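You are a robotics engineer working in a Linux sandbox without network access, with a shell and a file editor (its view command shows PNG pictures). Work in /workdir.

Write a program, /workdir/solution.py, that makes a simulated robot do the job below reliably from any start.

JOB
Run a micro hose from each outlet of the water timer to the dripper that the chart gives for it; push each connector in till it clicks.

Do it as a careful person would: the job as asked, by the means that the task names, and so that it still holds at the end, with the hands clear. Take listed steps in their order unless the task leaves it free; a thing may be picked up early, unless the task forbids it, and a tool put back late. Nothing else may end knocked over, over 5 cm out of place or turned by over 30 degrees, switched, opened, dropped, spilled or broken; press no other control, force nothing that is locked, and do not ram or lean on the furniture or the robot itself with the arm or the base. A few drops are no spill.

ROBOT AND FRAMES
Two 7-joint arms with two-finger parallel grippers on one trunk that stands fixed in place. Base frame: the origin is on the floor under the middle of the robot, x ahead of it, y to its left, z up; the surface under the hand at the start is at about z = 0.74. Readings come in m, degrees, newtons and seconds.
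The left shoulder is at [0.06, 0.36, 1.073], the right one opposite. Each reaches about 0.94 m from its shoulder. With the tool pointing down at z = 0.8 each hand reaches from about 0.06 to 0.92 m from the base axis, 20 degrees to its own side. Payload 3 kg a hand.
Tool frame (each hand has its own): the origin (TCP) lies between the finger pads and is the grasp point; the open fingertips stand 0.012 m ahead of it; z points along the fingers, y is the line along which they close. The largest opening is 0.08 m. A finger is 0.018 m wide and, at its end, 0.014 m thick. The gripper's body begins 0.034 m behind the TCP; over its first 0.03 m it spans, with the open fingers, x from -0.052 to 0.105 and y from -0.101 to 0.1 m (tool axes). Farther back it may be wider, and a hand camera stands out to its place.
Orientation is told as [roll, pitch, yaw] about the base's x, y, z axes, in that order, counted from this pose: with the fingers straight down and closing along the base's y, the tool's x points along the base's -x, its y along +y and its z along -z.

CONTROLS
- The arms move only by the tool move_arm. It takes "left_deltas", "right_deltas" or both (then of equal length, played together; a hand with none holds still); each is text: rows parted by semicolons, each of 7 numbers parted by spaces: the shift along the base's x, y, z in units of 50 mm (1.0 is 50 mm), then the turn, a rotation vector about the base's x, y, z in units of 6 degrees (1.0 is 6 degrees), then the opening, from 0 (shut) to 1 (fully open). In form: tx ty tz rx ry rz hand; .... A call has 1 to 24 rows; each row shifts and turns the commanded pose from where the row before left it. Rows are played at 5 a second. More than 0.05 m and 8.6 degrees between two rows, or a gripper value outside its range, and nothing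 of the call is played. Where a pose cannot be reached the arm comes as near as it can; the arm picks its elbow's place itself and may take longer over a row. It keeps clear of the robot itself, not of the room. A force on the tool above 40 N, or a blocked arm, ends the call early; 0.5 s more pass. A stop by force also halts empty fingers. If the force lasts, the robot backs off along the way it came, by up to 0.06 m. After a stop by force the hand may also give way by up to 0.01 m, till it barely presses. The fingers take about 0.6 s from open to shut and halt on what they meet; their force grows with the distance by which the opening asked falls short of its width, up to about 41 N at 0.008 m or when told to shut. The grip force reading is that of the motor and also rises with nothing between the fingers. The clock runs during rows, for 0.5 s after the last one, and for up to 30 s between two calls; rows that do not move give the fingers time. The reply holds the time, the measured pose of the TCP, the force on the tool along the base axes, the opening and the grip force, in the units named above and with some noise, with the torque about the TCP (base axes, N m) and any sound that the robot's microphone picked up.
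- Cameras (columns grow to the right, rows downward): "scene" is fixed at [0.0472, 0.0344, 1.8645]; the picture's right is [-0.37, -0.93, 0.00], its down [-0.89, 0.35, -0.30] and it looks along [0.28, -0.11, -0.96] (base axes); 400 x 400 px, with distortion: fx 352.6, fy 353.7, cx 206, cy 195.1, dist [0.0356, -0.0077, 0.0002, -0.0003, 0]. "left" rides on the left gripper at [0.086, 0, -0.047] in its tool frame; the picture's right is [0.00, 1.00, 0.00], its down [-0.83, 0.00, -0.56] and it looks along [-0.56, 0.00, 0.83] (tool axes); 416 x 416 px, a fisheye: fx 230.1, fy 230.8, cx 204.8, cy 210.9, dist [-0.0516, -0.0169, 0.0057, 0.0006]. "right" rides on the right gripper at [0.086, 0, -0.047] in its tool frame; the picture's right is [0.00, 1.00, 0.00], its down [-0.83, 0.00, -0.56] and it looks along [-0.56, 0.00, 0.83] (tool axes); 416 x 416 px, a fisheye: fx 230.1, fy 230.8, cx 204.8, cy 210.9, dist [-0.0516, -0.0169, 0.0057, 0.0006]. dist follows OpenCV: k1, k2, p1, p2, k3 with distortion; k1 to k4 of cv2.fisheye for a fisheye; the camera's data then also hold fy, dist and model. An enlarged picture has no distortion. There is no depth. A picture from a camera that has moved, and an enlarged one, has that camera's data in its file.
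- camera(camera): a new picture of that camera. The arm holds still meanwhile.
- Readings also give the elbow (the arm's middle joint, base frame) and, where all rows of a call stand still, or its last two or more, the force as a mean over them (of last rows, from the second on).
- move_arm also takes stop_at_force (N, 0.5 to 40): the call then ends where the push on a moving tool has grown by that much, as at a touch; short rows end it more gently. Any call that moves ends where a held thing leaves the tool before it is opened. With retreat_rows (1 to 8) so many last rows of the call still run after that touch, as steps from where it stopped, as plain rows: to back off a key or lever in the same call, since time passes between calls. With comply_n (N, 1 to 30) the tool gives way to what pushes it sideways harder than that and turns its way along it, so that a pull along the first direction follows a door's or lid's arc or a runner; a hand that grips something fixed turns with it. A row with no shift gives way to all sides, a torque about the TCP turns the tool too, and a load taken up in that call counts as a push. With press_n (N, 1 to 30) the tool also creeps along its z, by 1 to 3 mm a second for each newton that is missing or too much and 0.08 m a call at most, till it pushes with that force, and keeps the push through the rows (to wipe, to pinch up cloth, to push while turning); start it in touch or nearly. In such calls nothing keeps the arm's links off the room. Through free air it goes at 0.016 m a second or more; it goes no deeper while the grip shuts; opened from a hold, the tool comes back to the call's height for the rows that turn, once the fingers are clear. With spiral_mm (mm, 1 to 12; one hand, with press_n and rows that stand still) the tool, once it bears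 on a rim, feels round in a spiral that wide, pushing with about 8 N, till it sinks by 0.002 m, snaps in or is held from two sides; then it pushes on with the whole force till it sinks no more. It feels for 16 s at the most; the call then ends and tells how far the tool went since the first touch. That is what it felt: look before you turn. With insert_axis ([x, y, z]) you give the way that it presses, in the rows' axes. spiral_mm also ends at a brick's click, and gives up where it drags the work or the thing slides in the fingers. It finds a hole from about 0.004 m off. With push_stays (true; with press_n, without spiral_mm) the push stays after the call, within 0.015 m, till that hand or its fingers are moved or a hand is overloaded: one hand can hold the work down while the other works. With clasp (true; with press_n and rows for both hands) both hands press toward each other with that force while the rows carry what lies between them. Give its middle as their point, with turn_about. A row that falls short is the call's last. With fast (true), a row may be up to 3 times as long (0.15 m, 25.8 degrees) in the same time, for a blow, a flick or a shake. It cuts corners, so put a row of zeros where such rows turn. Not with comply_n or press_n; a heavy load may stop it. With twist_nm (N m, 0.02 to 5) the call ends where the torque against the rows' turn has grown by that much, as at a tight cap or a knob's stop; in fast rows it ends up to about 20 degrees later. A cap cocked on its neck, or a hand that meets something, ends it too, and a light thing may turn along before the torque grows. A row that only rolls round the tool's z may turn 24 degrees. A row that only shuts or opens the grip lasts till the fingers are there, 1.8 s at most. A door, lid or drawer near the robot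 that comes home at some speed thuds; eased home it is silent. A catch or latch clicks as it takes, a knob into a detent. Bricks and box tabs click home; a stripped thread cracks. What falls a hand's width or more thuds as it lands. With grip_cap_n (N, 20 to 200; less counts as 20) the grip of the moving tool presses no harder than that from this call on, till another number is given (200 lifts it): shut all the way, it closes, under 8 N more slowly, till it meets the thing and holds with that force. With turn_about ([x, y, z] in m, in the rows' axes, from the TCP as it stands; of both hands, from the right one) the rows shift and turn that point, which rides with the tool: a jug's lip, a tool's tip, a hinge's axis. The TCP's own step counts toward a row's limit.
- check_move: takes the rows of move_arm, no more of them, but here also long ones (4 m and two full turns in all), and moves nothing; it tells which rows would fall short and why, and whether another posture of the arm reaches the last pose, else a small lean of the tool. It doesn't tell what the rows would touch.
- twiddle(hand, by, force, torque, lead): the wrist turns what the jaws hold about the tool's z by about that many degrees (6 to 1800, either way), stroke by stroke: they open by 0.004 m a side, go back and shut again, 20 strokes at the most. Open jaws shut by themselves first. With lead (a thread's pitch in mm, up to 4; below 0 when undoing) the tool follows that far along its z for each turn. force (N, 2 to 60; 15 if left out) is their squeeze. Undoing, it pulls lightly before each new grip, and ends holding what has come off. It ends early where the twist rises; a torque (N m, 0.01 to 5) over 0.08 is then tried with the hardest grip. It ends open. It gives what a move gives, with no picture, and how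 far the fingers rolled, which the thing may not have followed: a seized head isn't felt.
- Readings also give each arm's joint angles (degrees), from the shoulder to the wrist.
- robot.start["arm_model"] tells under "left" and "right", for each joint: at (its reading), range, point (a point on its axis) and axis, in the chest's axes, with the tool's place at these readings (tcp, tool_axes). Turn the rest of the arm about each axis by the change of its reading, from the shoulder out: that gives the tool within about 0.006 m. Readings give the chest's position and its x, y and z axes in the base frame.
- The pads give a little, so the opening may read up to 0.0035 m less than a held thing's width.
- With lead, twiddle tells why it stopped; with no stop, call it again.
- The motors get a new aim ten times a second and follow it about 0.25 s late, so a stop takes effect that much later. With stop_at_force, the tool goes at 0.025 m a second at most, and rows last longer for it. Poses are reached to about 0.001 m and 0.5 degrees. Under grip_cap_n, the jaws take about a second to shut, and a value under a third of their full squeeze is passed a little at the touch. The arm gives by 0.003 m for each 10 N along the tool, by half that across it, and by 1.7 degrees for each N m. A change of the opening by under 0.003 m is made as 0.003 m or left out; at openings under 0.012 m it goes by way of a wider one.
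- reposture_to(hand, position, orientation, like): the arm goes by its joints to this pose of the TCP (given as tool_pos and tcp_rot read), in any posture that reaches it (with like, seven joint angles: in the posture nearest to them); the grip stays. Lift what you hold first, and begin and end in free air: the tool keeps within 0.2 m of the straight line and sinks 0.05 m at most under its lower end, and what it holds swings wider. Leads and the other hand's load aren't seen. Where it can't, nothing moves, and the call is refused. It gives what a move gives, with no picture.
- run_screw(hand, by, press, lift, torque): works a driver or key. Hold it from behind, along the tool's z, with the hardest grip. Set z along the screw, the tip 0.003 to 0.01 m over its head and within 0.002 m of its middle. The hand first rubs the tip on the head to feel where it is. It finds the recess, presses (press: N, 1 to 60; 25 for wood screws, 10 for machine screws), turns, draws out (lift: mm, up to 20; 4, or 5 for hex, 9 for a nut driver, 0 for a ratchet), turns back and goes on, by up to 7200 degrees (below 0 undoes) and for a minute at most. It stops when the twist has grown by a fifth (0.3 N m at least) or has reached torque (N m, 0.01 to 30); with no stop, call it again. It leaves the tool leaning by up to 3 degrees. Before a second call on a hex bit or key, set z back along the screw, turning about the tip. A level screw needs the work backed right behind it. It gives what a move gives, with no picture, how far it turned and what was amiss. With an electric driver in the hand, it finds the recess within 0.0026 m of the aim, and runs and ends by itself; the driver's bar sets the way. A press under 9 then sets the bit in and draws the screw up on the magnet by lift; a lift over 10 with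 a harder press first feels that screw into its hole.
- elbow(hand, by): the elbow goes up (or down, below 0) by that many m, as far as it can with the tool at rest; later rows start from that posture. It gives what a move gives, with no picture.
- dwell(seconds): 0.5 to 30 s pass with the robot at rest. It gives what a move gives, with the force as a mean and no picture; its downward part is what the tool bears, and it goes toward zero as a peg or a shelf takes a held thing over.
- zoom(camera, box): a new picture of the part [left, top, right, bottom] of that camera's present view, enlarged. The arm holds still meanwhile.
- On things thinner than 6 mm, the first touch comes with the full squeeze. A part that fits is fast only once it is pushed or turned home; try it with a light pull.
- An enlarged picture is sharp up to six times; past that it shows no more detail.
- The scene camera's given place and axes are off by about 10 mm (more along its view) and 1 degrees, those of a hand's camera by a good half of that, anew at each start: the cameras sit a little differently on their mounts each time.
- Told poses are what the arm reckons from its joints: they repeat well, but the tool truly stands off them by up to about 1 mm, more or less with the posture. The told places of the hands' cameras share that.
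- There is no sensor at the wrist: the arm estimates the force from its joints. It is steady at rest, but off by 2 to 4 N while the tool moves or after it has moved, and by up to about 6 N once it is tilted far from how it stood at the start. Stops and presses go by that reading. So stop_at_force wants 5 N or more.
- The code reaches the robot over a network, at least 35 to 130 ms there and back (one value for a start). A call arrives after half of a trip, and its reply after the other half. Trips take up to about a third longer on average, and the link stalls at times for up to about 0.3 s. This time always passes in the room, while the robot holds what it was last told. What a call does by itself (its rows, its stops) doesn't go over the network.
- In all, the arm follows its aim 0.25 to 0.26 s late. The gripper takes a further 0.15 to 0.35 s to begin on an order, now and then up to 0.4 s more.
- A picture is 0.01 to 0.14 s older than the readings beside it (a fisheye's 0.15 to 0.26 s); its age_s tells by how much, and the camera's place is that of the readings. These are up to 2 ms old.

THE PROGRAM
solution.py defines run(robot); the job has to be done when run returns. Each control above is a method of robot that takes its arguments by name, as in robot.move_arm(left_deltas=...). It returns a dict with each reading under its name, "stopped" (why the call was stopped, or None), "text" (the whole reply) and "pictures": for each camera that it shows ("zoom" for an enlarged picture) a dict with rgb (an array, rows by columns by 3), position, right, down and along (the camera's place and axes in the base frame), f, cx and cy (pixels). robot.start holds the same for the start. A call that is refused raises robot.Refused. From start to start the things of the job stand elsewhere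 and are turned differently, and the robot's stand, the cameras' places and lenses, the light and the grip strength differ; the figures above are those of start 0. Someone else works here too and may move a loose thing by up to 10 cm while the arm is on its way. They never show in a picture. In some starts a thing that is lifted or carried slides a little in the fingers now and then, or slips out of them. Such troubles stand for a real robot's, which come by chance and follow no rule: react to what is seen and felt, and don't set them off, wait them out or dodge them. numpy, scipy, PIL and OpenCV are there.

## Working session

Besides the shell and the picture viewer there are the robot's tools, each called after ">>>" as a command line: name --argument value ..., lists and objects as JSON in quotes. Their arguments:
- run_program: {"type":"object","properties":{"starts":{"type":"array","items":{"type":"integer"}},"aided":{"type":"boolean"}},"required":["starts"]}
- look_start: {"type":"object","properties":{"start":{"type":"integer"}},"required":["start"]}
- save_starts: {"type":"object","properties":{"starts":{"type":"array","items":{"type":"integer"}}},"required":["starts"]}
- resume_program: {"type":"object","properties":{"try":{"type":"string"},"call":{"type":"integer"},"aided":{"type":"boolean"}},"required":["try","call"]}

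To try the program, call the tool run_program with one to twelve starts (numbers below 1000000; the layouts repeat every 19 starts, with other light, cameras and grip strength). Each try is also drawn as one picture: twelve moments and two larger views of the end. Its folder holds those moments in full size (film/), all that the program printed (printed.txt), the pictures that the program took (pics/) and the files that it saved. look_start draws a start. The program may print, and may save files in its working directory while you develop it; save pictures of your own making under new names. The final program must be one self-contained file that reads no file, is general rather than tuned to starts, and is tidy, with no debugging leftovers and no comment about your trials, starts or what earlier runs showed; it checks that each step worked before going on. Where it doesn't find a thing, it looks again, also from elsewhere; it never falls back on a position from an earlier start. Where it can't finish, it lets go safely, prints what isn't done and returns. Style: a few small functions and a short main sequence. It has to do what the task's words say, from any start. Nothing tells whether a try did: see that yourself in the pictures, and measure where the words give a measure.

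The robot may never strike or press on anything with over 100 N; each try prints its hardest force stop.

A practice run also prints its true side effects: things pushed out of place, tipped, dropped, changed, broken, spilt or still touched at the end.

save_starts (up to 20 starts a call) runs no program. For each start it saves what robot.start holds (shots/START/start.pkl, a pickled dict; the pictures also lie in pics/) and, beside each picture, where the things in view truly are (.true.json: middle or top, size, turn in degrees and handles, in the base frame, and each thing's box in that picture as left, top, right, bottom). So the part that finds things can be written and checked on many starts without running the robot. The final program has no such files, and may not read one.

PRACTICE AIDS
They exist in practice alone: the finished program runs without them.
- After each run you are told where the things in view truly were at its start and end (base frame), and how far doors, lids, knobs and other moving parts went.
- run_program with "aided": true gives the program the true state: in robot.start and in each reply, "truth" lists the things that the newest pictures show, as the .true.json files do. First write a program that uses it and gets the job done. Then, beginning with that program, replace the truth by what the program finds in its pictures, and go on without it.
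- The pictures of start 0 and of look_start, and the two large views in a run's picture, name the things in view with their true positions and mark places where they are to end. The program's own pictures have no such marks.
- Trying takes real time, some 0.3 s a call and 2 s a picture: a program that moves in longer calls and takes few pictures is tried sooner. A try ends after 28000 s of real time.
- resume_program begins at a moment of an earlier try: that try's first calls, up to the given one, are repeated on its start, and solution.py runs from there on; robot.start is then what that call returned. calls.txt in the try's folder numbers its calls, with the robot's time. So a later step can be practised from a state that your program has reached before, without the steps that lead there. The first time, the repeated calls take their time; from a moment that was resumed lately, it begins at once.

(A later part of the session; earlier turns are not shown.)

>>> run_program --starts '[3]' --aided true

```text
start 3: the program ran to its end; ended at 9 s after 13 calls; force stops 0; side effects: none; picture: runs/003_start3/film.png
truly, at the start (base frame, m): micro hose middle [0.268, 0.085, 0.744]; hose connector middle [0.28, 0.271, 0.747], turned 176.0 degrees; hose connector middle [0.257, -0.101, 0.747], turned 176.0 degrees; micro hose middle [0.288, -0.318, 0.744]; hose connector middle [0.289, -0.131, 0.747], turned 179.0 degrees; hose connector middle [0.287, -0.505, 0.747], turned 179.0 degrees; micro hose middle [0.356, 0.144, 0.744]; hose connector middle [0.377, 0.329, 0.747], turned 173.0 degrees; hose connector middle [0.334, -0.042, 0.747], turned 173.0 degrees; micro hose middle [0.335, -0.294, 0.744]; hose connector middle [0.344,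 -0.108, 0.747], turned 177.0 degrees; hose connector middle [0.327, -0.481, 0.747], turned 177.0 degrees; micro hose middle [0.39, 0.083, 0.744]; hose connector middle [0.402, 0.27, 0.747], turned 176.0 degrees; hose connector middle [0.379, -0.103, 0.747], turned 176.0 degrees; micro hose middle [0.376, -0.385, 0.744]
truly, at the end (base frame, m): micro hose middle [0.268, 0.085, 0.744]; hose connector middle [0.28, 0.271, 0.747], turned 176.0 degrees; hose connector middle [0.257, -0.101, 0.747], turned 176.0 degrees; micro hose middle [0.288, -0.318, 0.744]; hose connector middle [0.289, -0.131, 0.747], turned 179.0 degrees; hose connector middle [0.287, -0.505, 0.747], turned 179.0 degrees; micro hose middle [0.356, 0.144, 0.744]; hose connector middle [0.377, 0.329, 0.747], turned 173.0 degrees; hose connector middle [0.334, -0.042, 0.747], turned 173.0 degrees; micro hose middle [0.335, -0.294, 0.744]; hose connector middle [0.344, -0.108, 0.747], turned 177.0 degrees; hose connector middle [0.327, -0.481, 0.747], turned 177.0 degrees; micro hose middle [0.39, 0.083, 0.744]; hose connector middle [0.402, 0.27, 0.747], turned 176.0 degrees; hose connector middle [0.379, -0.103, 0.747], turned 176.0 degrees; micro hose middle [0.376, -0.385, 0.744]
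7, -3.5, 57.7, 4.4]
left_elbow: [-0.0061, 0.379, 1.3921]
right_tool_pos: [0.4197, -0.1007, 1.0009]
right_tcp_rot: [0.0, 0.0, 0.0]
right_force: [0.9, 1.0, 0.2]
right_torque: [-0.07, -0.26, -0.07]
right_grip_width: 0.08
right_finger_force: 0.0
right_joint angles: [14.7, -13.3, 21.0, 143.7, 6.3, 48.9, 31.0]
right_elbow: [0.0549, -0.3309, 1.3979]
right joints allow a turn about the tool's z of: [90.0, -250.0]
chest position: [0.0001, 0.0, 1.0728]
chest axes: [[1.0, 0.0, -0.0001], [0.0, 1.0, 0.0], [0.0001, 0.0, 1.0]]
dict_keys(['stopped', 'text', 'time_s', 'left_tool_pos', 'left_tcp_rot', 'left_force', 'left_torque', 'left_grip_width', 'left_finger_force', 'left_joint angles', 'left_elbow', 'right_tool_pos', 'right_tcp_rot', 'right_force', 'right_torque', 'right_grip_width', 'right_finger_force', 'right_joint angles', 'right_elbow', "right joints allow a turn about the tool's z of", 'chest position', 'chest axes', 'truth', 'pictures']) dict_keys([])
taken
1.54 times; it has an f, cx and cy of its own
time_s: 6.2
left_tool_pos: [0.4499, 0.3494, 1.0498]
left_tcp_rot: [0.0, 0.0, 0.0]
left_force: [-1.1, 0.6, -0.7]
left_torque: [-0.04, -0.11, 0.0]
left_grip_width: 0.08
left_finger_force: 0.0
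left_joint angles: [8.4, -26.6, -6.6, 148.7, -3.5, 57.7, 4.5]
left_elbow: [-0.0061, 0.379, 1.3921]
right_tool_pos: [0.4202, -0.0992, 0.8792]
right_tcp_rot: [0.0, 0.1, -0.1]
right_force: [0.1, 0.8, 1.9]
right_torque: [0.15, -0.32, 0.05]
right_grip_width: 0.08
right_finger_force: 0.1
right_joint angles: [13.4, 3.6, 22.0, 148.0, -2.7, 28.7, 37.9]
right_elbow: [0.146, -0.3081, 1.3839]
right joints allow a turn about the tool's z of: [80.0, -250.0]
chest position: [-0.0, 0.0001, 1.0728]
chest axes: [[1.0, 0.0, 0.0], [0.0, 1.0, -0.0001], [0.0, 0.0001, 1.0]]
time_s: 8.3
left_tool_pos: [0.4499, 0.3493, 1.0499]
left_tcp_rot: [0.0, 0.0, 0.0]
left_force: [-0.7, 0.6, -1.2]
left_torque: [-0.02, -0.04, -0.04]
left_grip_width: 0.08
left_finger_force: 0.1
left_joint angles: [8.5, -26.6, -6.6, 148.7, -3.5, 57.7, 4.4]
left_elbow: [-0.0061, 0.379, 1.3921]
right_tool_pos: [0.3405, -0.1008, 0.8203]
right_tcp_rot: [0.0, 0.0, 0.0]
right_force: [0.8, 1.2, 1.4]
right_torque: [-0.09, -0.05, 0.06]
right_grip_width: 0.08
right_finger_force: 0.0
right_joint angles: [18.1, 6.9, 22.2, 158.8, -10.1, 15.0, 50.0]
right_elbow: [0.1591, -0.295, 1.3769]
right joints allow a turn about the tool's z of: [70.0, -300.0]
chest position: [-0.0, 0.0, 1.0728]
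chest axes: [[1.0, 0.0, 0.0], [0.0, 1.0, 0.0], [0.0, 0.0, 1.0]]
```

```bash
cd /workdir; ls -R runs/003_start3; cat runs/003_start3/calls.txt; head -c 2500 runs/003_start3/printed.txt; python3 -c "
import pickle,cv2,numpy as np
o=pickle.load(open('runs/003_start3/out.pkl','rb'))
ims=[]
for r in o:
    print(list(r.keys()), r['text'][:200])
    for c,p in r['pictures'].items():
        print(c,{a:(b.shape if a=='rgb' else b) for a,b in p.items()})
        ims.append(cv2.resize(p['rgb'][:,:,::-1],(600,600),interpolation=cv2.INTER_CUBIC))
cv2.imwrite('v/a.png',np.vstack([np.hstack(ims[k:k+3]) for k in (0,3,6)]))
"
```

```text
runs/003_start3:
calls.txt
film
film.png
out.pkl
pics
printed.txt
solution.py

runs/003_start3/film:
00_0s.png
01_0s.png
02_6s.png
03_6s.png
04_6s.png
05_6s.png
06_9s.png
07_9s.png
08_9s.png
09_9s.png
10_9s.png
11_9s.png

runs/003_start3/pics:
000_left.json
000_left.png
000_right.json
000_right.png
000_scene.json
000_scene.png
003_right.json
003_right.png
004_zoom.json
004_zoom.png
007_right.json
007_right.png
008_zoom.json
008_zoom.png
009_zoom.json
009_zoom.png
011_right.json
011_right.png
012_zoom.json
012_zoom.png
013_zoom.json
013_zoom.png
014_scene.json
014_scene.png
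1 2.2 s move_arm
2 4.7 s move_arm
3 4.8 s camera
4 4.8 s zoom
5 6.2 s move_arm
6 6.3 s camera
7 6.3 s zoom
8 6.4 s zoom
9 8.3 s move_arm
10 8.3 s camera
11 8.4 s zoom
12 8.5 s zoom
13 8.6 s camera
[{'name': 'micro hose', 'centre': [0.268, 0.085, 0.744], 'corners': [[0.258, -0.084, 0.747], [0.279, 0.255, 0.747], [0.279, 0.255, 0.747], [0.258, -0.084, 0.747]], 'top_z': 0.747}, {'name': 'hose connector', 'centre': [0.28, 0.271, 0.747], 'size': [0.014, 0.014, 0.037], 'yaw': 176.0, 'tilt': 90, 'foot_top_z': [0.74, 0.755]}, {'name': 'hose connector', 'centre': [0.257, -0.101, 0.747], 'size': [0.014, 0.014, 0.037], 'yaw': 176.0, 'tilt': 90, 'foot_top_z': [0.74, 0.755]}, {'name': 'micro hose', 'centre': [0.288, -0.318, 0.744], 'corners': [[0.287, -0.488, 0.747], [0.287, -0.488, 0.747], [0.289, -0.148, 0.747], [0.289, -0.148, 0.747]], 'top_z': 0.747}, {'name': 'hose connector', 'centre': [0.289, -0.131, 0.747], 'size': [0.014, 0.014, 0.037], 'yaw': 179.0, 'tilt': 90, 'foot_top_z': [0.74, 0.755]}, {'name': 'hose connector', 'centre': [0.287, -0.505, 0.747], 'size': [0.014, 0.014, 0.037], 'yaw': 179.0, 'tilt': 90, 'foot_top_z': [0.74, 0.755]}, {'name': 'micro hose', 'centre': [0.356, 0.144, 0.744], 'corners': [[0.336, -0.025, 0.747], [0.375, 0.313, 0.747], [0.375, 0.313, 0.747], [0.336, -0.025, 0.747]], 'top_z': 0.747}, {'name': 'hose connector', 'centre': [0.377, 0.329, 0.747], 'size': [0.014, 0.014, 0.037], 'yaw': 173.0, 'tilt': 90, 'foot_top_z': [0.74, 0.755]}, {'name': 'hose connector', 'centre': [0.334, -0.042, 0.747], 'size': [0.014, 0.014, 0.037], 'yaw': 173.0, 'tilt': 90, 'foot_top_z': [0.74, 0.755]}, {'name': 'micro hose', 'centre': [0.335, -0.294, 0.744], 'corners': [[0.328, -0.464, 0.747], [0.343, -0.125, 0.747], [0.343, -0.125, 0.747], [0.328, -0.464, 0.747]], 'top_z':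 0.747}, {'name': 'hose connector', 'centre': [0.344, -0.108, 0.747], 'size': [0.014, 0.014, 0.037], 'yaw': 177.0, 'tilt': 90, 'foot_top_z': [0.74, 0.755]}, {'name': 'hose connector', 'centre': [0.327, -0.481, 0.747], 'size': [0.014, 0.014, 0.037], 'yaw': 177.0, 'tilt': 90, 'foot_top_z': [0.74, 0.755]}, {'name': 'micro hose', 'centre': [0.39, 0.083, 0.744], 'corners': [[0.38, -0.086, 0.747], [0.401, 0.253, 0.747], [0.401, 0.253, 0.747], [0.38, -0.086, 0.747]], 'top_z': 0.747}, {'name': 'hose connector', 'centre': [0.402, 0.27, 0.747], 'size': [0.014, 0.014, 0.037], 'yaw': 176.0, 'tilt': 90, 'foot_top_z': [0.74, 0.755]}, {'name': 'hose connector', 'centre': [0.379, -0.103, 0.747], 'size': [0.014, 0.014, 0.037], 'yaw': 176.0, 'tilt': 90, 'foot_top_z': [0.74, 0.755]}, {'name': 'micro hose', 'centre': [0.376, -0.385, 0.744], 'corners': [[0.393, -0.554, 0.747], [0.393, -0.554, 0.747], [0.3['stopped', 'text', 'taken', 'truth', 'pictures'] taken
right {'position': array([ 0.3349, -0.1011,  1.0479]), 'right': array([1.2e-03, 1.0e+00, 6.0e-04]), 'down': array([ 0.8269, -0.0013,  0.5624]), 'along': array([ 5.624e-01, -2.000e-04, -8.269e-01]), 'f': 230.1, 'cx': 204.8, 'cy': 210.9, 'fy': 230.8, 'dist': array([-0.0516, -0.0169,  0.0057,  0.0006]), 'model': 'fisheye', 'age_s': 0.208, 'rgb': (416, 416, 3)}
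['stopped', 'text', '1.54 times; it has an f, cx and cy of its own', 'truth', 'pictures'] 1.54 times; it has an f, cx and cy of its own
zoom {'position': array([ 0.335 , -0.1011,  1.0479]), 'right': array([1.1e-03, 1.0e+00, 5.0e-04]), 'down': array([ 0.8269, -0.0012,  0.5624]), 'along': array([ 5.624e-01, -2.000e-04, -8.269e-01]), 'f': 353.8, 'cx': 207.4, 'cy': 267.1, 'age_s': 0.178, 'rgb': (416, 416, 3)}
['stopped', 'text', 'taken', 'truth', 'pictures'] taken
right {'position': array([ 0.3359, -0.0997,  0.9266]), 'right': array([0.0011, 1.    , 0.    ]), 'down': array([ 0.8271, -0.001 ,  0.5621]), 'along': array([ 5.621e-01, -6.000e-04, -8.271e-01]), 'f': 230.1, 'cx': 204.8, 'cy': 210.9, 'fy': 230.8, 'dist': array([-0.0516, -0.0169,  0.0057,  0.0006]), 'model': 'fisheye', 'age_s': 0.183, 'rgb': (416, 416, 3)}
['stopped', 'text', '1.18 times; it has an f, cx and cy of its own', 'truth', 'pictures'] 1.18 times; it has an f, cx and cy of its own
zoom {'position': array([ 0.3358, -0.0999,  0.9268]), 'right': array([9.e-04, 1.e+00, 2.e-04]), 'down': array([ 0.827 , -0.0009,  0.5623]), 'along': array([ 5.623e-01, -3.000e-04, -8.270e-01]), 'f': 271.2, 'cx': 207.2, 'cy': 384.1, 'age_s': 0.176, 'rgb': (416, 416, 3)}
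['stopped', 'text', '3.82 times; it has an f, cx and cy of its own', 'truth', 'pictures'] 3.82 times; it has an f, cx and cy of its own
zoom {'position': array([ 0.3357, -0.1   ,  0.9269]), 'right': array([7.e-04, 1.e+00, 3.e-04]), 'down': array([ 8.268e-01, -8.000e-04,  5.626e-01]), 'along': array([ 5.626e-01, -1.000e-04, -8.268e-01]), 'f': 879.6, 'cx': 185.3, 'cy': 379.4, 'age_s': 0.203, 'rgb': (416, 416, 3)}
['stopped', 'text', 'taken', 'truth', 'pictures'] taken
right {'position': array([ 0.256 , -0.1012,  0.8676]), 'right': array([1.3e-03, 1.0e+00, 2.0e-04]), 'down': array([ 0.8269, -0.0012,  0.5622]), 'along': array([ 5.622e-01, -6.000e-04, -8.269e-01]), 'f': 230.1, 'cx': 204.8, 'cy': 210.9, 'fy': 230.8, 'dist': array([-0.0516, -0.0169,  0.0057,  0.0006]), 'model': 'fisheye', 'age_s': 0.189, 'rgb': (416, 416, 3)}
['stopped', 'text', '1.62 times; it has an f, cx and cy of its own', 'truth', 'pictures'] 1.62 times; it has an f, cx and cy of its own
zoom {'position': array([ 0.256 , -0.1012,  0.8676]), 'right': array([1.3e-03, 1.0e+00, 1.0e-04]), 'down': array([ 0.8269, -0.0012,  0.5622]), 'along': array([ 5.622e-01, -6.000e-04, -8.269e-01]), 'f': 372.7, 'cx': 207.3, 'cy': 221.9, 'age_s': 0.182, 'rgb': (416, 416, 3)}
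['stopped', 'text', '2.50 times; it has an f, cx and cy of its own', 'truth', 'pictures'] 2.50 times; it has an f, cx and cy of its own
zoom {'position': array([ 0.2444, -0.1145,  1.8524]), 'right': array([-0.037 , -0.9993,  0.    ]), 'down': array([-0.9877,  0.0366, -0.152 ]), 'along': array([ 0.1519, -0.0056, -0.9884]), 'f': 942.1, 'cx': 214.8, 'cy': 212.6, 'age_s': 0.104, 'rgb': (400, 400, 3)}
['stopped', 'text', 'taken', 'truth', 'pictures'] taken
scene {'position': array([ 0.2444, -0.1145,  1.8524]), 'right': array([-0.037 , -0.9993,  0.    ]), 'down': array([-0.9877,  0.0366, -0.152 ]), 'along': array([ 0.1519, -0.0056, -0.9884]), 'f': 376.3, 'cx': 206.0, 'cy': 195.1, 'fy': 377.4, 'dist': array([ 0.0356, -0.0077,  0.0002, -0.0003,  0.    ]), 'model': 'radial', 'age_s': 0.104, 'rgb': (400, 400, 3)}
```

View /workdir/v/a.png

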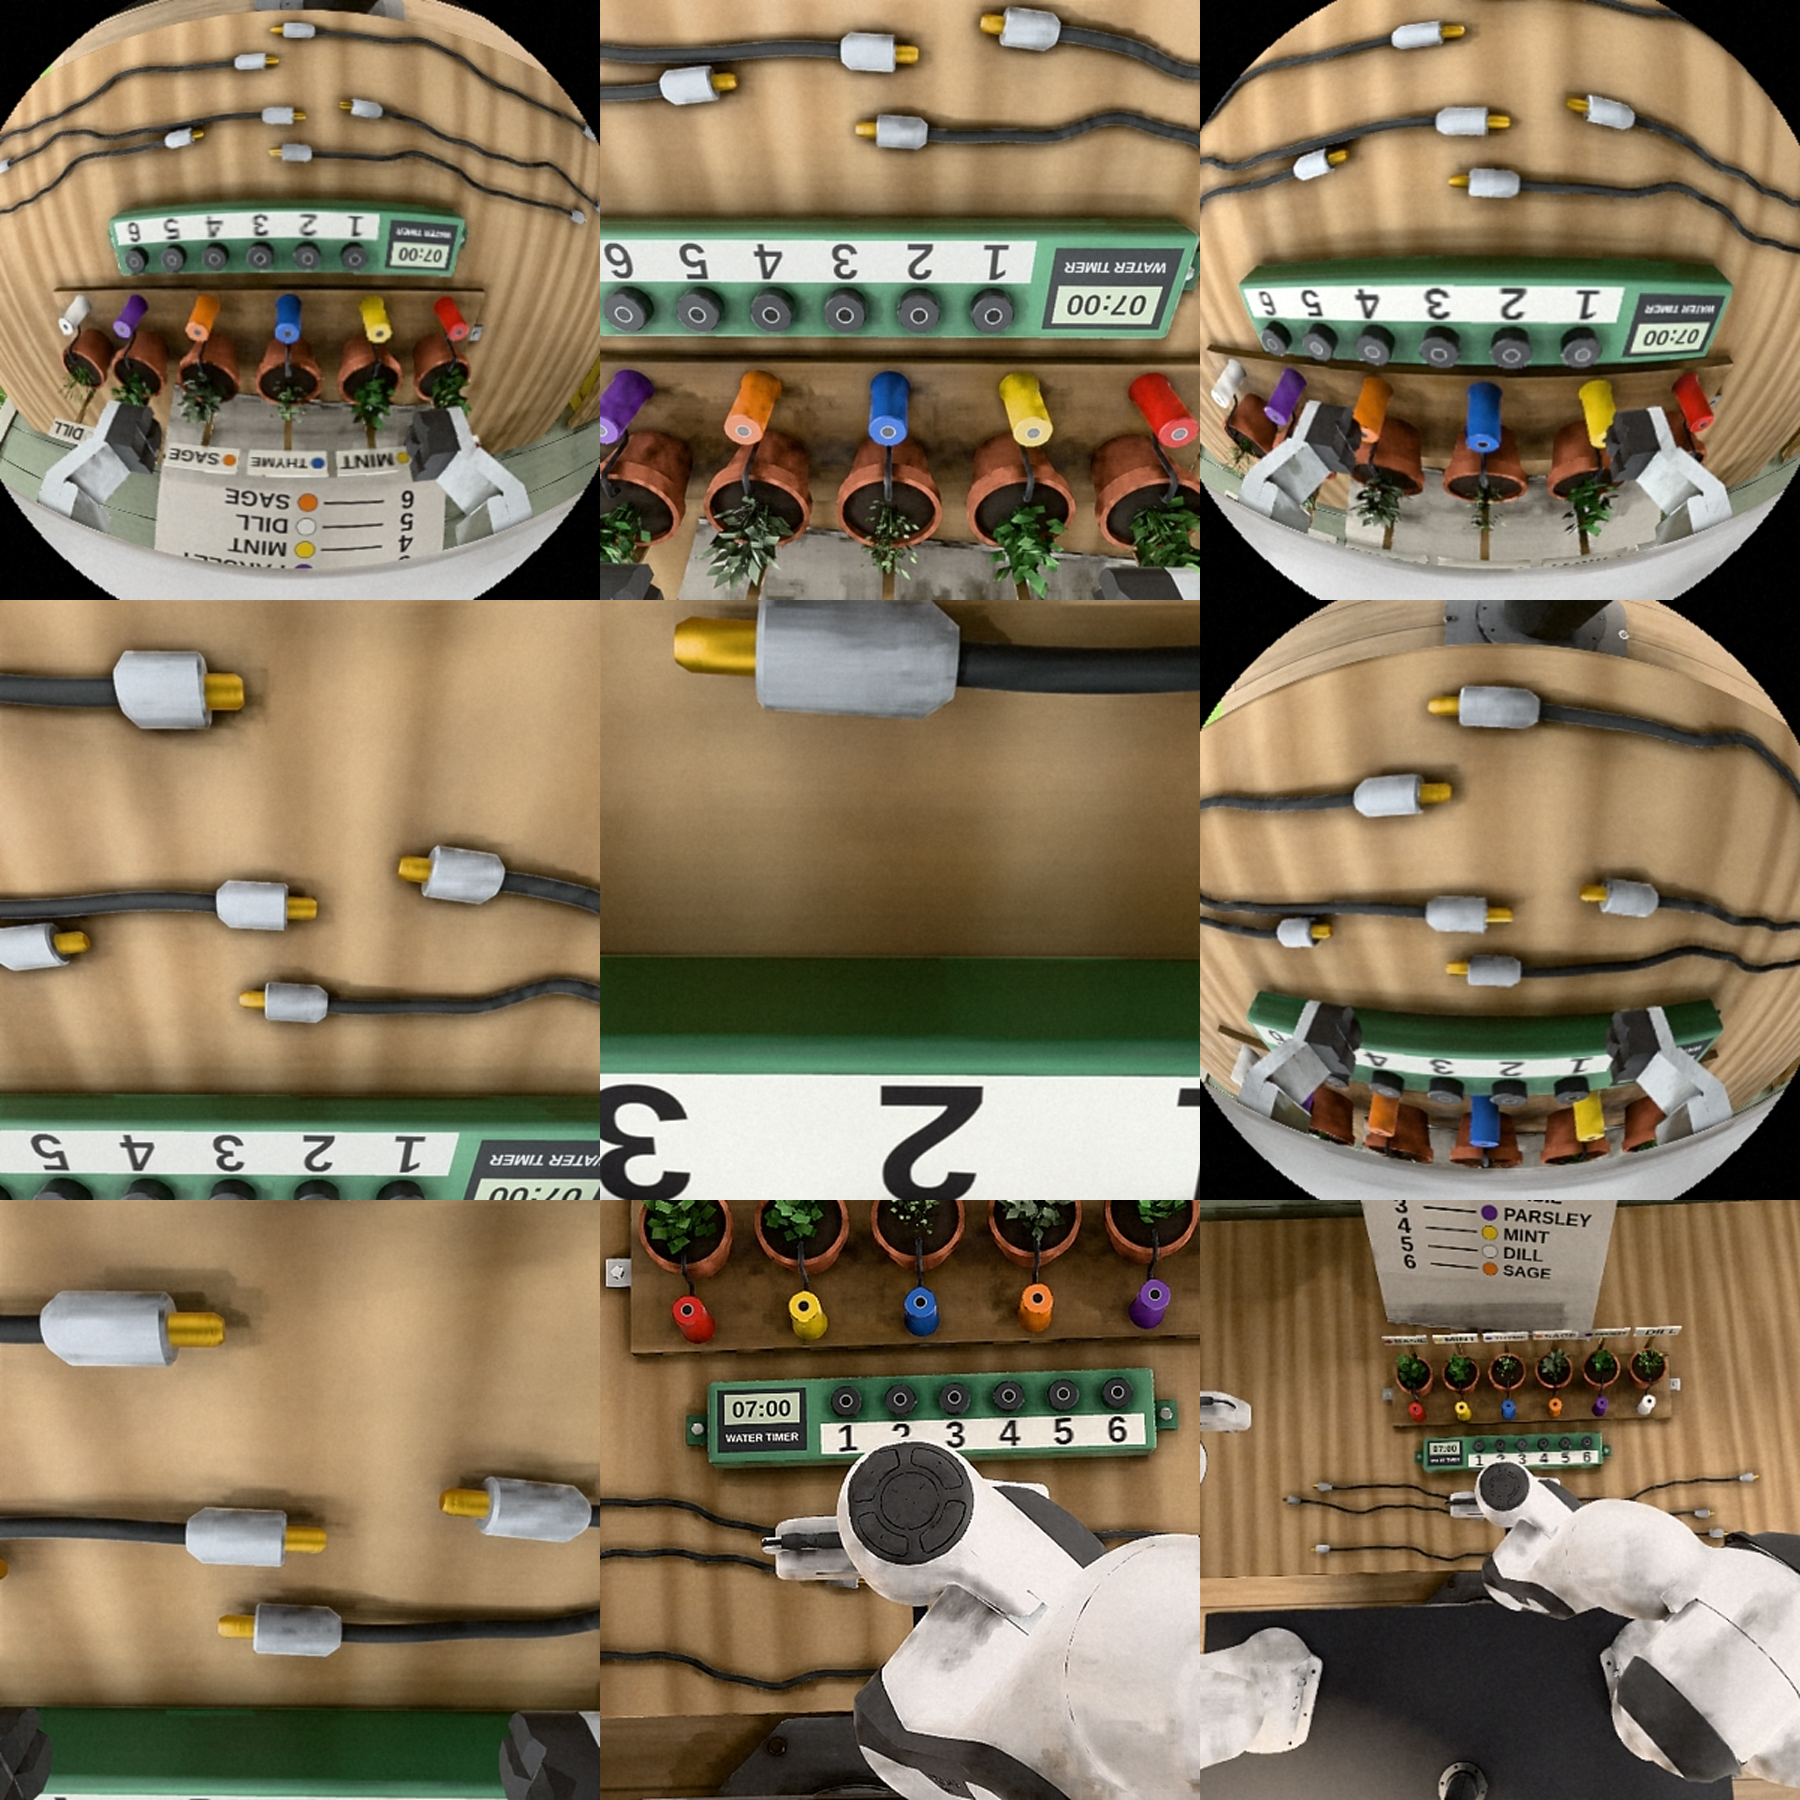

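```bash
cd /workdir; cat > exp_head.py <<'EOF'
import numpy as np, cv2, pickle
from scipy.spatial.transform import Rotation as Rot
np.set_printoptions(precision=4,suppress=True)
R0=np.diag([-1.,1,-1])
def rpy(*a): return Rot.from_euler('xyz',a,degrees=True).as_matrix()@R0
def frame(z,x):
    z=np.array(z,float); z/=np.linalg.norm(z); x=np.array(x,float); x-=z*(x@z); x/=np.linalg.norm(x)
    return np.stack([x,np.cross(z,x),z],1)
class B:
    def __init__(s,robot):
        s.robot=robot; s.r=robot.start; s.log=[]; s.g={h:min(1,robot.start[h+'_grip_width']/0.08) for h in('left','right')}
        s.cmd={h:s.pose(h) for h in('left','right')}
    def pose(s,h):
        return np.array(s.r[h+'_tool_pos']), rpy(*s.r[h+'_tcp_rot'])
    def show(s,h):
        r=s.r
        print(h,r['time_s'],r[h+'_tool_pos'],r[h+'_tcp_rot'],'F',r[h+'_force'],'w',r[h+'_grip_width'],r[h+'_finger_force'],'q',r[h+'_joint angles'],'stop',r['stopped'],[k for k in r if 'sound' in k or 'heard' in k])
    def go(s,h,p=None,R=None,g=None,step=0.04,wait=0,**kw):
        p0,Ra=s.cmd[h]
        p=p0 if p is None else np.array(p,float); R=Ra if R is None else R
        if g is not None: s.g[h]=g
        rv=Rot.from_matrix(R@Ra.T).as_rotvec(degrees=True); d=p-p0
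        n=int(max(1,np.ceil(np.linalg.norm(d)/step),np.ceil(np.linalg.norm(rv)/8)))
        rows=[' '.join('%.5f'%v for v in [*(d/n/0.05),*(rv/n/6),s.g[h]])]*n+['0 0 0 0 0 0 %.4f'%s.g[h]]*wait
        for i in range(0,len(rows),24):
            s.r=s.robot.move_arm(**{h+'_deltas':';'.join(rows[i:i+24])},**kw)
            if s.r['stopped']: break
        s.cmd[h]=(p,R) if not s.r['stopped'] and 'press_n' not in kw else s.pose(h)
        s.show(h); print('    err',(s.pose(h)[0]-p)*1000, '|', [l for l in s.r['text'].split('\n') if not l.startswith(('left_','right_','chest','time_s','left joints','right joints'))])
        return s.r
    def repo(s,h,p,R,like=None):
        e=Rot.from_matrix(R@R0.T).as_euler('xyz',degrees=True)
        kw={} if like is None else {'like':list(map(float,like))}
        s.r=s.robot.reposture_to(hand=h,position=[float(v) for v in p],orientation=[float(v) for v in e],**kw)
        s.cmd[h]=(np.array(p,float),R); s.show(h)
    def pic(s,c,box=None,tag=''):
        r=s.robot.camera(camera=c) if box is None else s.robot.zoom(camera=c,box=[float(v) for v in box])
        p=list(r['pictures'].values())[0]; p['cam']=c; p['tag']=tag; p['truth']=r.get('truth')
        p['pose']={h:s.pose(h) for h in('left','right')}
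        s.log.append(p); return p
    def save(s): pickle.dump(s.log,open('out.pkl','wb'))
def proj(p,X):
    X=np.atleast_2d(X)-p['position']; x=X@p['right']; y=X@p['down']; z=X@p['along']
    if p.get('model')=='fisheye':
        r=np.hypot(x,y); t=np.arctan2(r,z); k=p['dist']; td=t*(1+k[0]*t**2+k[1]*t**4+k[2]*t**6+k[3]*t**8); s=td/np.maximum(r,1e-9)
    else:
        s=1/z
        if 'dist' in p: r2=(x*x+y*y)*s*s; s=s*(1+p['dist'][0]*r2+p['dist'][1]*r2*r2)
    return np.stack([p['cx']+p['f']*x*s,p['cy']+p.get('fy',p['f'])*y*s],1)
def boxat(p,X,half):
    u,v=proj(p,X)[0]; n=p['rgb'].shape[0]
    u=np.clip(u,half,n-half); v=np.clip(v,half,n-half)
    return [u-half,v-half,u+half,v+half]
EOF
cat > sheet.py <<'EOF'
import sys,pickle,cv2,numpy as np,glob
run=sorted(glob.glob('runs/*'))[-1] if sys.argv[1]=='last' else glob.glob('runs/%03d_*'%int(sys.argv[1]))[0]
o=pickle.load(open(run+'/out.pkl','rb'))
size=int(sys.argv[2]) if len(sys.argv)>2 else 416
cols=int(sys.argv[3]) if len(sys.argv)>3 else 4
idx=[int(a) for a in sys.argv[4].split(',')] if len(sys.argv)>4 else range(len(o))
ims=[]
for i in idx:
    p=o[i]; im=cv2.resize(p['rgb'][:,:,::-1],(size,size),interpolation=cv2.INTER_CUBIC)
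    cv2.putText(im,'%d %s'%(i,p.get('tag','')),(4,16),0,.55,(0,255,255),2); ims.append(im)
while len(ims)%cols: ims.append(ims[0]*0)
cv2.imwrite('v/a.png',np.vstack([np.hstack(ims[k:k+cols]) for k in range(0,len(ims),cols)])); print(run,len(o))
EOF
cat exp_head.py > solution.py; cat >> solution.py <<'EOF'
def run(robot):
    b=B(robot)
    b.go('right',[0.42,-0.2,1.05],rpy(0,0,0),g=0.2)
    # left camera looks along -y at the right hand
    Rl=frame([0,-0.83,-0.56],[0,-0.56,0.83])
    b.go('left',[0.45,0.25,1.1],rpy(0,0,0))
    Rl=frame([0,-0.83,-0.56],[0,0.56,-0.83])
    Rl=frame([0,-0.83,0.56],[0,0.56,0.83])
    Rl=frame([0,-0.83,-0.56],[0,0.56,-0.83])
    b.go('left',[0.42,0.2,1.15],Rl)
    p=b.pic('left'); print(p['position'],p['along'])
    b.pic('left',boxat(p,[0.42,-0.2,1.12],75))
    b.go('right',[0.42,-0.2,1.05],rpy(0,0,90),g=0.2)
    b.pic('left',boxat(p,[0.42,-0.2,1.12],75))
    b.go('right',[0.42,-0.2,1.05],rpy(0,0,0))
    b.go('right',[0.42,-0.2,1.05],rpy(0,0,-90))
    b.pic('left',boxat(p,[0.42,-0.2,1.12],75))
    b.go('right',[0.42,-0.2,1.05],rpy(0,0,0))
    b.go('left',[0.45,0.35,1.1],rpy(0,0,0))
    for y,yaw in[(-0.02,0),(-0.2,0)]:
        b.go('right',[0.52,y,0.95],rpy(0,0,yaw),g=1)
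        b.pic('right')
        b.pic('right',[100,100,310,310])
    b.save()
EOF
```

```text
(no output)
```

>>> run_program --starts '[3]'

```text
start 3: the program ran to its end; ended at 25 s after 18 calls; force stops 0; side effects: none; picture: runs/004_start3/film.png
truly, at the start (base frame, m): micro hose middle [0.268, 0.085, 0.744]; hose connector middle [0.28, 0.271, 0.747], turned 176.0 degrees; hose connector middle [0.257, -0.101, 0.747], turned 176.0 degrees; micro hose middle [0.288, -0.318, 0.744]; hose connector middle [0.289, -0.131, 0.747], turned 179.0 degrees; hose connector middle [0.287, -0.505, 0.747], turned 179.0 degrees; micro hose middle [0.356, 0.144, 0.744]; hose connector middle [0.377, 0.329, 0.747], turned 173.0 degrees; hose connector middle [0.334, -0.042, 0.747], turned 173.0 degrees; micro hose middle [0.335, -0.294, 0.744]; hose connector middle [0.344, -0.108, 0.747], turned 177.0 degrees; hose connector middle [0.327, -0.481, 0.747], turned 177.0 degrees; micro hose middle [0.39, 0.083, 0.744]; hose connector middle [0.402, 0.27, 0.747], turned 176.0 degrees; hose connector middle [0.379, -0.103, 0.747], turned 176.0 degrees; micro hose middle [0.376, -0.385, 0.744]
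truly, at the end (base frame, m): micro hose middle [0.268, 0.085, 0.744]; hose connector middle [0.28, 0.271, 0.747], turned 176.0 degrees; hose connector middle [0.257, -0.101, 0.747], turned 176.0 degrees; micro hose middle [0.288, -0.318, 0.744]; hose connector middle [0.289, -0.131, 0.747], turned 179.0 degrees; micro hose middle [0.356, 0.144, 0.744]; hose connector middle [0.377, 0.329, 0.747], turned 173.0 degrees; hose connector middle [0.334, -0.042, 0.747], turned 173.0 degrees; micro hose middle [0.335, -0.294, 0.744]; hose connector middle [0.344, -0.108, 0.747], turned 177.0 degrees; hose connector middle [0.327, -0.481, 0.747], turned 177.0 degrees; micro hose middle [0.39, 0.083, 0.744]; hose connector middle [0.402, 0.27, 0.747], turned 176.0 degrees; hose connector middle [0.379, -0.103, 0.747], turned 176.0 degrees; micro hose middle [0.376, -0.385, 0.744]; hose connector middle [0.358, -0.199, 0.747], turned -175.0 degrees
right 1.4 [0.42, -0.2001, 1.0495] [0.0, -0.1, -0.1] F [-0.3, -0.9, 0.7] w 0.0163 0.0 q [10.5, -26.3, 13.0, 148.1, 6.7, 57.7, 18.7] stop None []
    err [ 0.  -0.1 -0.5] | []
left 3.1 [0.4497, 0.25, 1.0992] [-0.1, -0.1, 0.0] F [0.1, 0.1, 0.0] w 0.08 0.0 q [15.4, -26.5, 0.2, 141.3, 0.2, 65.0, 15.6] stop None []
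    err [-0.3  0.  -0.8] | []
left 6.3 [0.4195, 0.1999, 1.1493] [0.1, -56.1, -90.1] F [-1.3, -1.6, 0.1] w 0.08 0.0 q [58.1, -52.3, -46.8, 153.3, 22.8, 49.1, -84.3] stop None []
    err [-0.5 -0.1 -0.7] | []
[0.4199 0.2876 1.1046] [-0.0004 -1.      0.0051]
right 9.4 [0.4202, -0.2001, 1.0499] [0.1, 0.1, 90.2] F [1.1, 0.0, 1.4] w 0.0163 0.0 q [26.0, -25.5, -2.0, 148.0, -1.0, 57.6, -65.4] stop None []
    err [ 0.2 -0.1 -0.1] | []
right 12.4 [0.42, -0.2004, 1.0499] [0.1, 0.0, -0.4] F [-0.4, 0.0, 1.8] w 0.0163 0.0 q [10.4, -26.3, 12.9, 148.0, 6.8, 57.9, 18.8] stop None []
    err [ 0.  -0.4 -0.1] | []
right 15.4 [0.4202, -0.2003, 1.05] [0.0, 0.0, -90.2] F [-0.3, -0.7, 1.3] w 0.0163 0.1 q [-5.8, -29.0, 28.2, 147.6, 15.4, 59.4, 101.6] stop None []
    err [ 0.2 -0.3  0. ] | []
right 18.4 [0.4199, -0.1996, 1.0502] [0.2, 0.0, 0.0] F [0.2, 1.2, 1.0] w 0.0163 0.0 q [10.9, -26.3, 12.5, 148.0, 6.7, 57.8, 18.5] stop None []
    err [-0.1  0.4  0.2] | []
left 21.6 [0.4503, 0.3506, 1.0994] [0.1, -0.1, 0.1] F [1.2, -0.7, 0.5] w 0.08 0.0 q [8.2, -29.3, -6.1, 143.4, -3.4, 65.7, 4.4] stop None []
    err [ 0.3  0.6 -0.6] | []
right 23.3 [0.52, -0.0208, 0.9503] [0.0, 0.3, 0.2] F [-1.4, -1.2, 1.4] w 0.08 0.0 q [15.4, 13.6, 21.6, 120.9, -6.6, 46.8, 40.8] stop None []
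    err [ 0.  -0.8  0.3] | []
right 25.2 [0.5197, -0.2, 0.95] [0.3, 0.1, 0.2] F [0.6, 1.7, 2.3] w 0.08 0.0 q [4.4, -0.1, 14.7, 138.5, 0.5, 41.6, 18.5] stop None []
    err [-0.3  0.   0. ] | []
```

```bash
cd /workdir; python3 sheet.py last 500 4; cat $(ls -d runs/* | tail -1)/printed.txt | grep err
```

```text
runs/004_start3 8
    err [ 0.  -0.1 -0.5] | []
    err [-0.3  0.  -0.8] | []
    err [-0.5 -0.1 -0.7] | []
    err [ 0.2 -0.1 -0.1] | []
    err [ 0.  -0.4 -0.1] | []
    err [ 0.2 -0.3  0. ] | []
    err [-0.1  0.4  0.2] | []
    err [ 0.3  0.6 -0.6] | []
    err [ 0.  -0.8  0.3] | []
    err [-0.3  0.   0. ] | []
```

View /workdir/v/a.png

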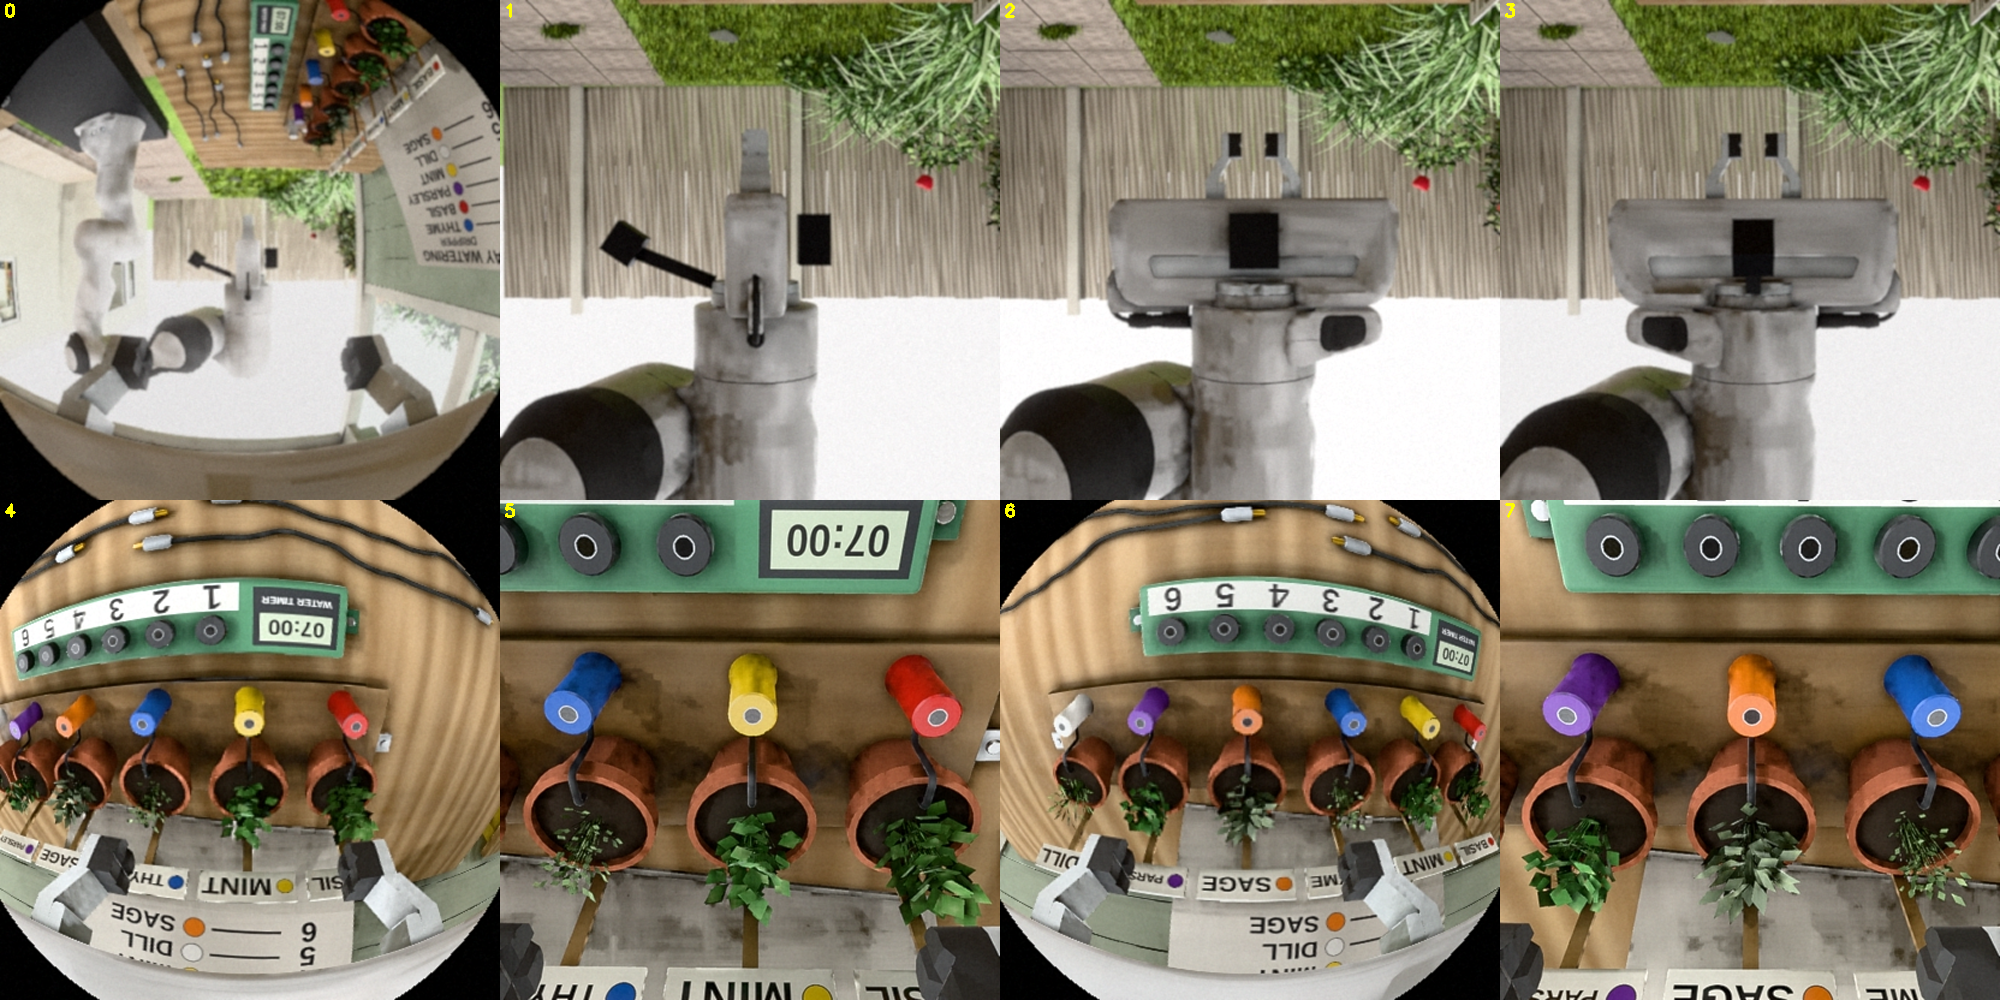

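```bash
cd /workdir; cat > t1.py <<'EOF'
exec(open('exp_head.py').read())
o=pickle.load(open('runs/004_start3/out.pkl','rb'))
def ray(p,uv):
    x=(uv[0]-p['cx'])/p['f']; y=(uv[1]-p['cy'])/p.get('fy',p['f'])
    if p.get('model')=='fisheye':
        td=np.hypot(x,y); t=td; k=p['dist']
        for _ in range(20): t=td/(1+k[0]*t**2+k[1]*t**4+k[2]*t**6+k[3]*t**8)
        d=[np.sin(t)*x/td,np.sin(t)*y/td,np.cos(t)]
    else: d=[x,y,1]
    v=d[0]*p['right']+d[1]*p['down']+d[2]*p['along']; return v/np.linalg.norm(v)
def tri(obs):
    A=np.zeros((3,3)); b=np.zeros(3)
    for p,uv in obs:
        d=ray(p,uv); M=np.eye(3)-np.outer(d,d); A+=M; b+=M@p['position']
    return np.linalg.solve(A,b)
def plane(p,uv,z):
    d=ray(p,uv); return p['position']+d*(z-p['position'][2])/d[2]
if __name__=='__main__':
  s=416/500
  f=lambda u,v,u0:((u-u0)*s,(v-500)*s)
  print('blue',tri([(o[5],f(568,714,500)),(o[7],f(1936,717,1500))]))
  print('o2',tri([(o[5],f(586,547,500)),(o[6],f(1378,640,1000))]))
  print('o1',tri([(o[5],f(684,547,500)),(o[6],f(1416,649,1000))]))
  print('o6',tri([(o[4],f(24,663,0)),(o[7],f(1612,547,1500))]))
  print('o3',tri([(o[4],f(113,640,0)),(o[7],f(1908,548,1500))]))
  print('red',tri([(o[5],f(937,717,500)),(o[6],f(1479,727,1000))]))
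  print('white',plane(o[6],f(1061,728,1000),0.80))
  print('purple',tri([(o[4],f(19,730,0)),(o[7],f(1567,716,1500))]))
  print('label sage',tri([(o[4],f(176,882,0)),(o[6],f(1428,876,1000))]))
  print('timer corner',tri([(o[4],f(238,582,0)),(o[6],f(1435,609,1000))]))
  print('pot blue',plane(o[5],f(590,810,500),0.80))
EOF
python3 t1.py
```

```text
blue [ 0.5374 -0.1088  0.8017]
o2 [ 0.465  -0.0904  0.7854]
o1 [ 0.4654 -0.0484  0.7858]
o6 [ 0.4667 -0.2616  0.7769]
o3 [ 0.4652 -0.1322  0.7848]
red [0.5359 0.0726 0.7989]
white [ 0.5386 -0.382   0.8   ]
purple [ 0.5452 -0.2962  0.7864]
label sage [ 0.5913 -0.065   0.9199]
timer corner [ 0.4241 -0.0271  0.7821]
pot blue [ 0.5989 -0.1105  0.8   ]
```

```bash
cd /workdir; cat exp_head.py > solution.py; cat >> solution.py <<'EOF'
def run(robot):
    b=B(robot)
    ez=np.array([0,0,1.])
    Rr=frame([0,0.62,-0.78],[0,-0.78,-0.62])
    b.go('right',[0.40,-0.42,1.0],rpy(0,0,0))
    b.go('right',[0.40,-0.42,0.96],Rr)
    d=np.array([-0.12,-0.993,0]); c=np.array([0.334,-0.042,0.747])
    front=c+d*0.0065
    th=np.radians(45)
    R=frame(-ez*np.cos(th)+d*np.sin(th),ez)
    tcp=front-d*0.017; tcp[2]=0.7565
    b.go('left',[0.40,0.1,1.0],rpy(0,0,0))
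    b.go('left',tcp+[0,0.03,0.15],rpy(0,0,83),g=0.4)
    b.go('left',tcp+[0,0,0.05],R,g=0.4)
    b.pic('left',tag='pre')
    b.go('left',tcp,R,step=0.01,wait=1)
    b.pic('left',tag='at')
    b.go('left',g=0,wait=2)
    p=b.pic('left',tag='shut')
    b.pic('left',boxat(p,tcp,50))
    p=b.pic('right')
    b.pic('right',boxat(p,tcp+[0,0,0.03],60))
    b.go('left',tcp+[0,0,0.12],R)
    b.pic('left',boxat(b.log[-4],tcp,50))
    b.pic('right',boxat(p,tcp+[0,0,0.08],100))
    R2=frame([np.sin(th),0,-np.cos(th)],-ez)
    R1=frame([0,0,-1],d)
    b.go('left',tcp+[0.05,0,0.12],R1)
    b.go('left',[0.45,-0.05,0.87],rpy(0,0,0))
    b.go('left',[0.45,-0.05,0.85],R2)
    b.pic('left',boxat(b.log[2],tcp,50))
    b.pic('right',boxat(p,tcp+[0.05,0,0.08],100))
    b.pic('left')
    b.pic('scene',[120,110,280,270])
    b.save()
EOF
```

```text
(no output)
```

>>> run_program --starts '[3]'

```text
start 3: the program ran to its end; ended at 23 s after 23 calls; force stops 0; side effects: dw plug2b is still touched; picture: runs/005_start3/film.png
truly, at the start (base frame, m): micro hose middle [0.268, 0.085, 0.744]; hose connector middle [0.28, 0.271, 0.747], turned 176.0 degrees; hose connector middle [0.257, -0.101, 0.747], turned 176.0 degrees; micro hose middle [0.288, -0.318, 0.744]; hose connector middle [0.289, -0.131, 0.747], turned 179.0 degrees; hose connector middle [0.287, -0.505, 0.747], turned 179.0 degrees; micro hose middle [0.356, 0.144, 0.744]; hose connector middle [0.377, 0.329, 0.747], turned 173.0 degrees; hose connector middle [0.334, -0.042, 0.747], turned 173.0 degrees; micro hose middle [0.335, -0.294, 0.744]; hose connector middle [0.344, -0.108, 0.747], turned 177.0 degrees; hose connector middle [0.327, -0.481, 0.747], turned 177.0 degrees; micro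 hose middle [0.39, 0.083, 0.744]; hose connector middle [0.402, 0.27, 0.747], turned 176.0 degrees; hose connector middle [0.379, -0.103, 0.747], turned 176.0 degrees; micro hose middle [0.376, -0.385, 0.744]
truly, at the end (base frame, m): micro hose middle [0.268, 0.085, 0.744]; hose connector middle [0.28, 0.271, 0.747], turned 176.0 degrees; hose connector middle [0.257, -0.101, 0.747], turned 176.0 degrees; micro hose middle [0.288, -0.318, 0.744]; hose connector middle [0.289, -0.131, 0.747], turned 179.0 degrees; hose connector middle [0.287, -0.505, 0.747], turned 179.0 degrees; micro hose middle [0.455, 0.072, 0.84]; hose connector middle [0.391, 0.209, 0.749], turned -49.0 degrees; hose connector middle [0.459, -0.05, 0.84], turned -179.0 degrees; micro hose middle [0.335, -0.294, 0.744]; hose connector middle [0.344, -0.108, 0.747], turned 177.0 degrees; hose connector middle [0.327, -0.481, 0.747], turned 177.0 degrees; micro hose middle [0.391, 0.083, 0.744]; hose connector middle [0.403, 0.27, 0.748], turned 177.0 degrees; hose connector middle [0.379, -0.103, 0.747], turned 176.0 degrees; micro hose middle [0.376, -0.385, 0.744]
right 1.6 [0.3996, -0.42, 1.0003] [0.2, -0.1, 0.0] F [0.2, 1.3, 1.1] w 0.08 0.0 q [-4.3, -31.4, -6.1, 160.4, -3.9, 50.8, -7.1] stop None []
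    err [-0.4  0.   0.3] | []
right 4.7 [0.3992, -0.4193, 0.9603] [-0.3, -38.6, 90.1] F [-0.6, -1.9, 0.8] w 0.08 0.0 q [34.6, -31.3, -62.3, 156.2, 10.5, 54.7, -117.5] stop None []
    err [-0.8  0.7  0.3] | []
left 6.3 [0.4, 0.1002, 0.9996] [0.0, -0.2, 0.1] F [0.7, -0.2, 1.0] w 0.08 0.1 q [25.8, -15.5, 11.7, 146.7, 4.0, 48.3, 34.4] stop None []
    err [ 0.   0.2 -0.4] | []
left 9.6 [0.335, -0.0017, 0.9066] [0.1, 0.0, 82.8] F [-1.4, 1.2, 0.5] w 0.0318 0.1 q [-39.3, -13.8, 94.3, 145.0, 23.8, 36.4, 118.5] stop None []
    err [-0.26   -0.1265  0.1   ] | []
left 11.4 [0.3352, -0.0318, 0.8067] [-0.2, 45.1, 82.9] F [-2.8, -0.1, 1.7] w 0.0318 0.1 q [-87.4, -25.2, 138.4, 143.1, 116.5, 47.8, 32.8] stop None []
    err [-0.06   -0.2265  0.2   ] | []
left 13.4 [0.3351, -0.0306, 0.7574] [-0.9, 44.8, 82.6] F [-1.8, 0.3, 4.8] w 0.0318 0.1 q [-89.9, -34.7, 141.8, 140.2, 123.4, 52.7, 28.6] stop None []
    err [-0.16    0.9735  0.9   ] | []
left 15.0 [0.3351, -0.0307, 0.7575] [-0.8, 44.9, 82.7] F [-0.6, -2.6, 5.9] w 0.0136 36.7 q [-90.0, -34.7, 141.8, 140.2, 123.5, 52.9, 28.6] stop None []
    err [-0.16    0.8735  1.    ] | []
left 16.5 [0.3354, -0.0312, 0.8765] [0.3, 45.1, 83.4] F [-0.5, -1.0, -1.9] w 0.0136 37.4 q [-83.1, -10.2, 133.8, 146.3, 104.8, 37.9, 41.0] stop None []
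    err [0.14   0.3735 0.    ] | []
left 18.3 [0.386, -0.0313, 0.8765] [0.1, -0.3, 83.2] F [-1.5, 1.5, 0.9] w 0.0136 37.2 q [-67.7, -25.7, 119.8, 133.5, 36.3, 39.2, 108.2] stop None []
    err [0.74   0.2735 0.    ] | []
left 21.1 [0.4502, -0.0498, 0.8701] [0.0, 0.0, 0.2] F [-2.1, 0.6, -0.2] w 0.0136 36.7 q [-92.6, -27.0, 139.0, 122.8, 27.9, 39.6, 27.6] stop None []
    err [0.2 0.2 0.1] | []
left 22.8 [0.4505, -0.0498, 0.851] [0.1, -45.3, 0.2] F [-2.4, -0.8, -0.9] w 0.0136 37.0 q [-61.1, -53.0, 121.6, 137.1, 26.8, -3.1, 52.1] stop None []
    err [0.5 0.2 1. ] | []
```

```bash
cd /workdir; python3 sheet.py last 450 4
```

```text
runs/005_start3 12
```

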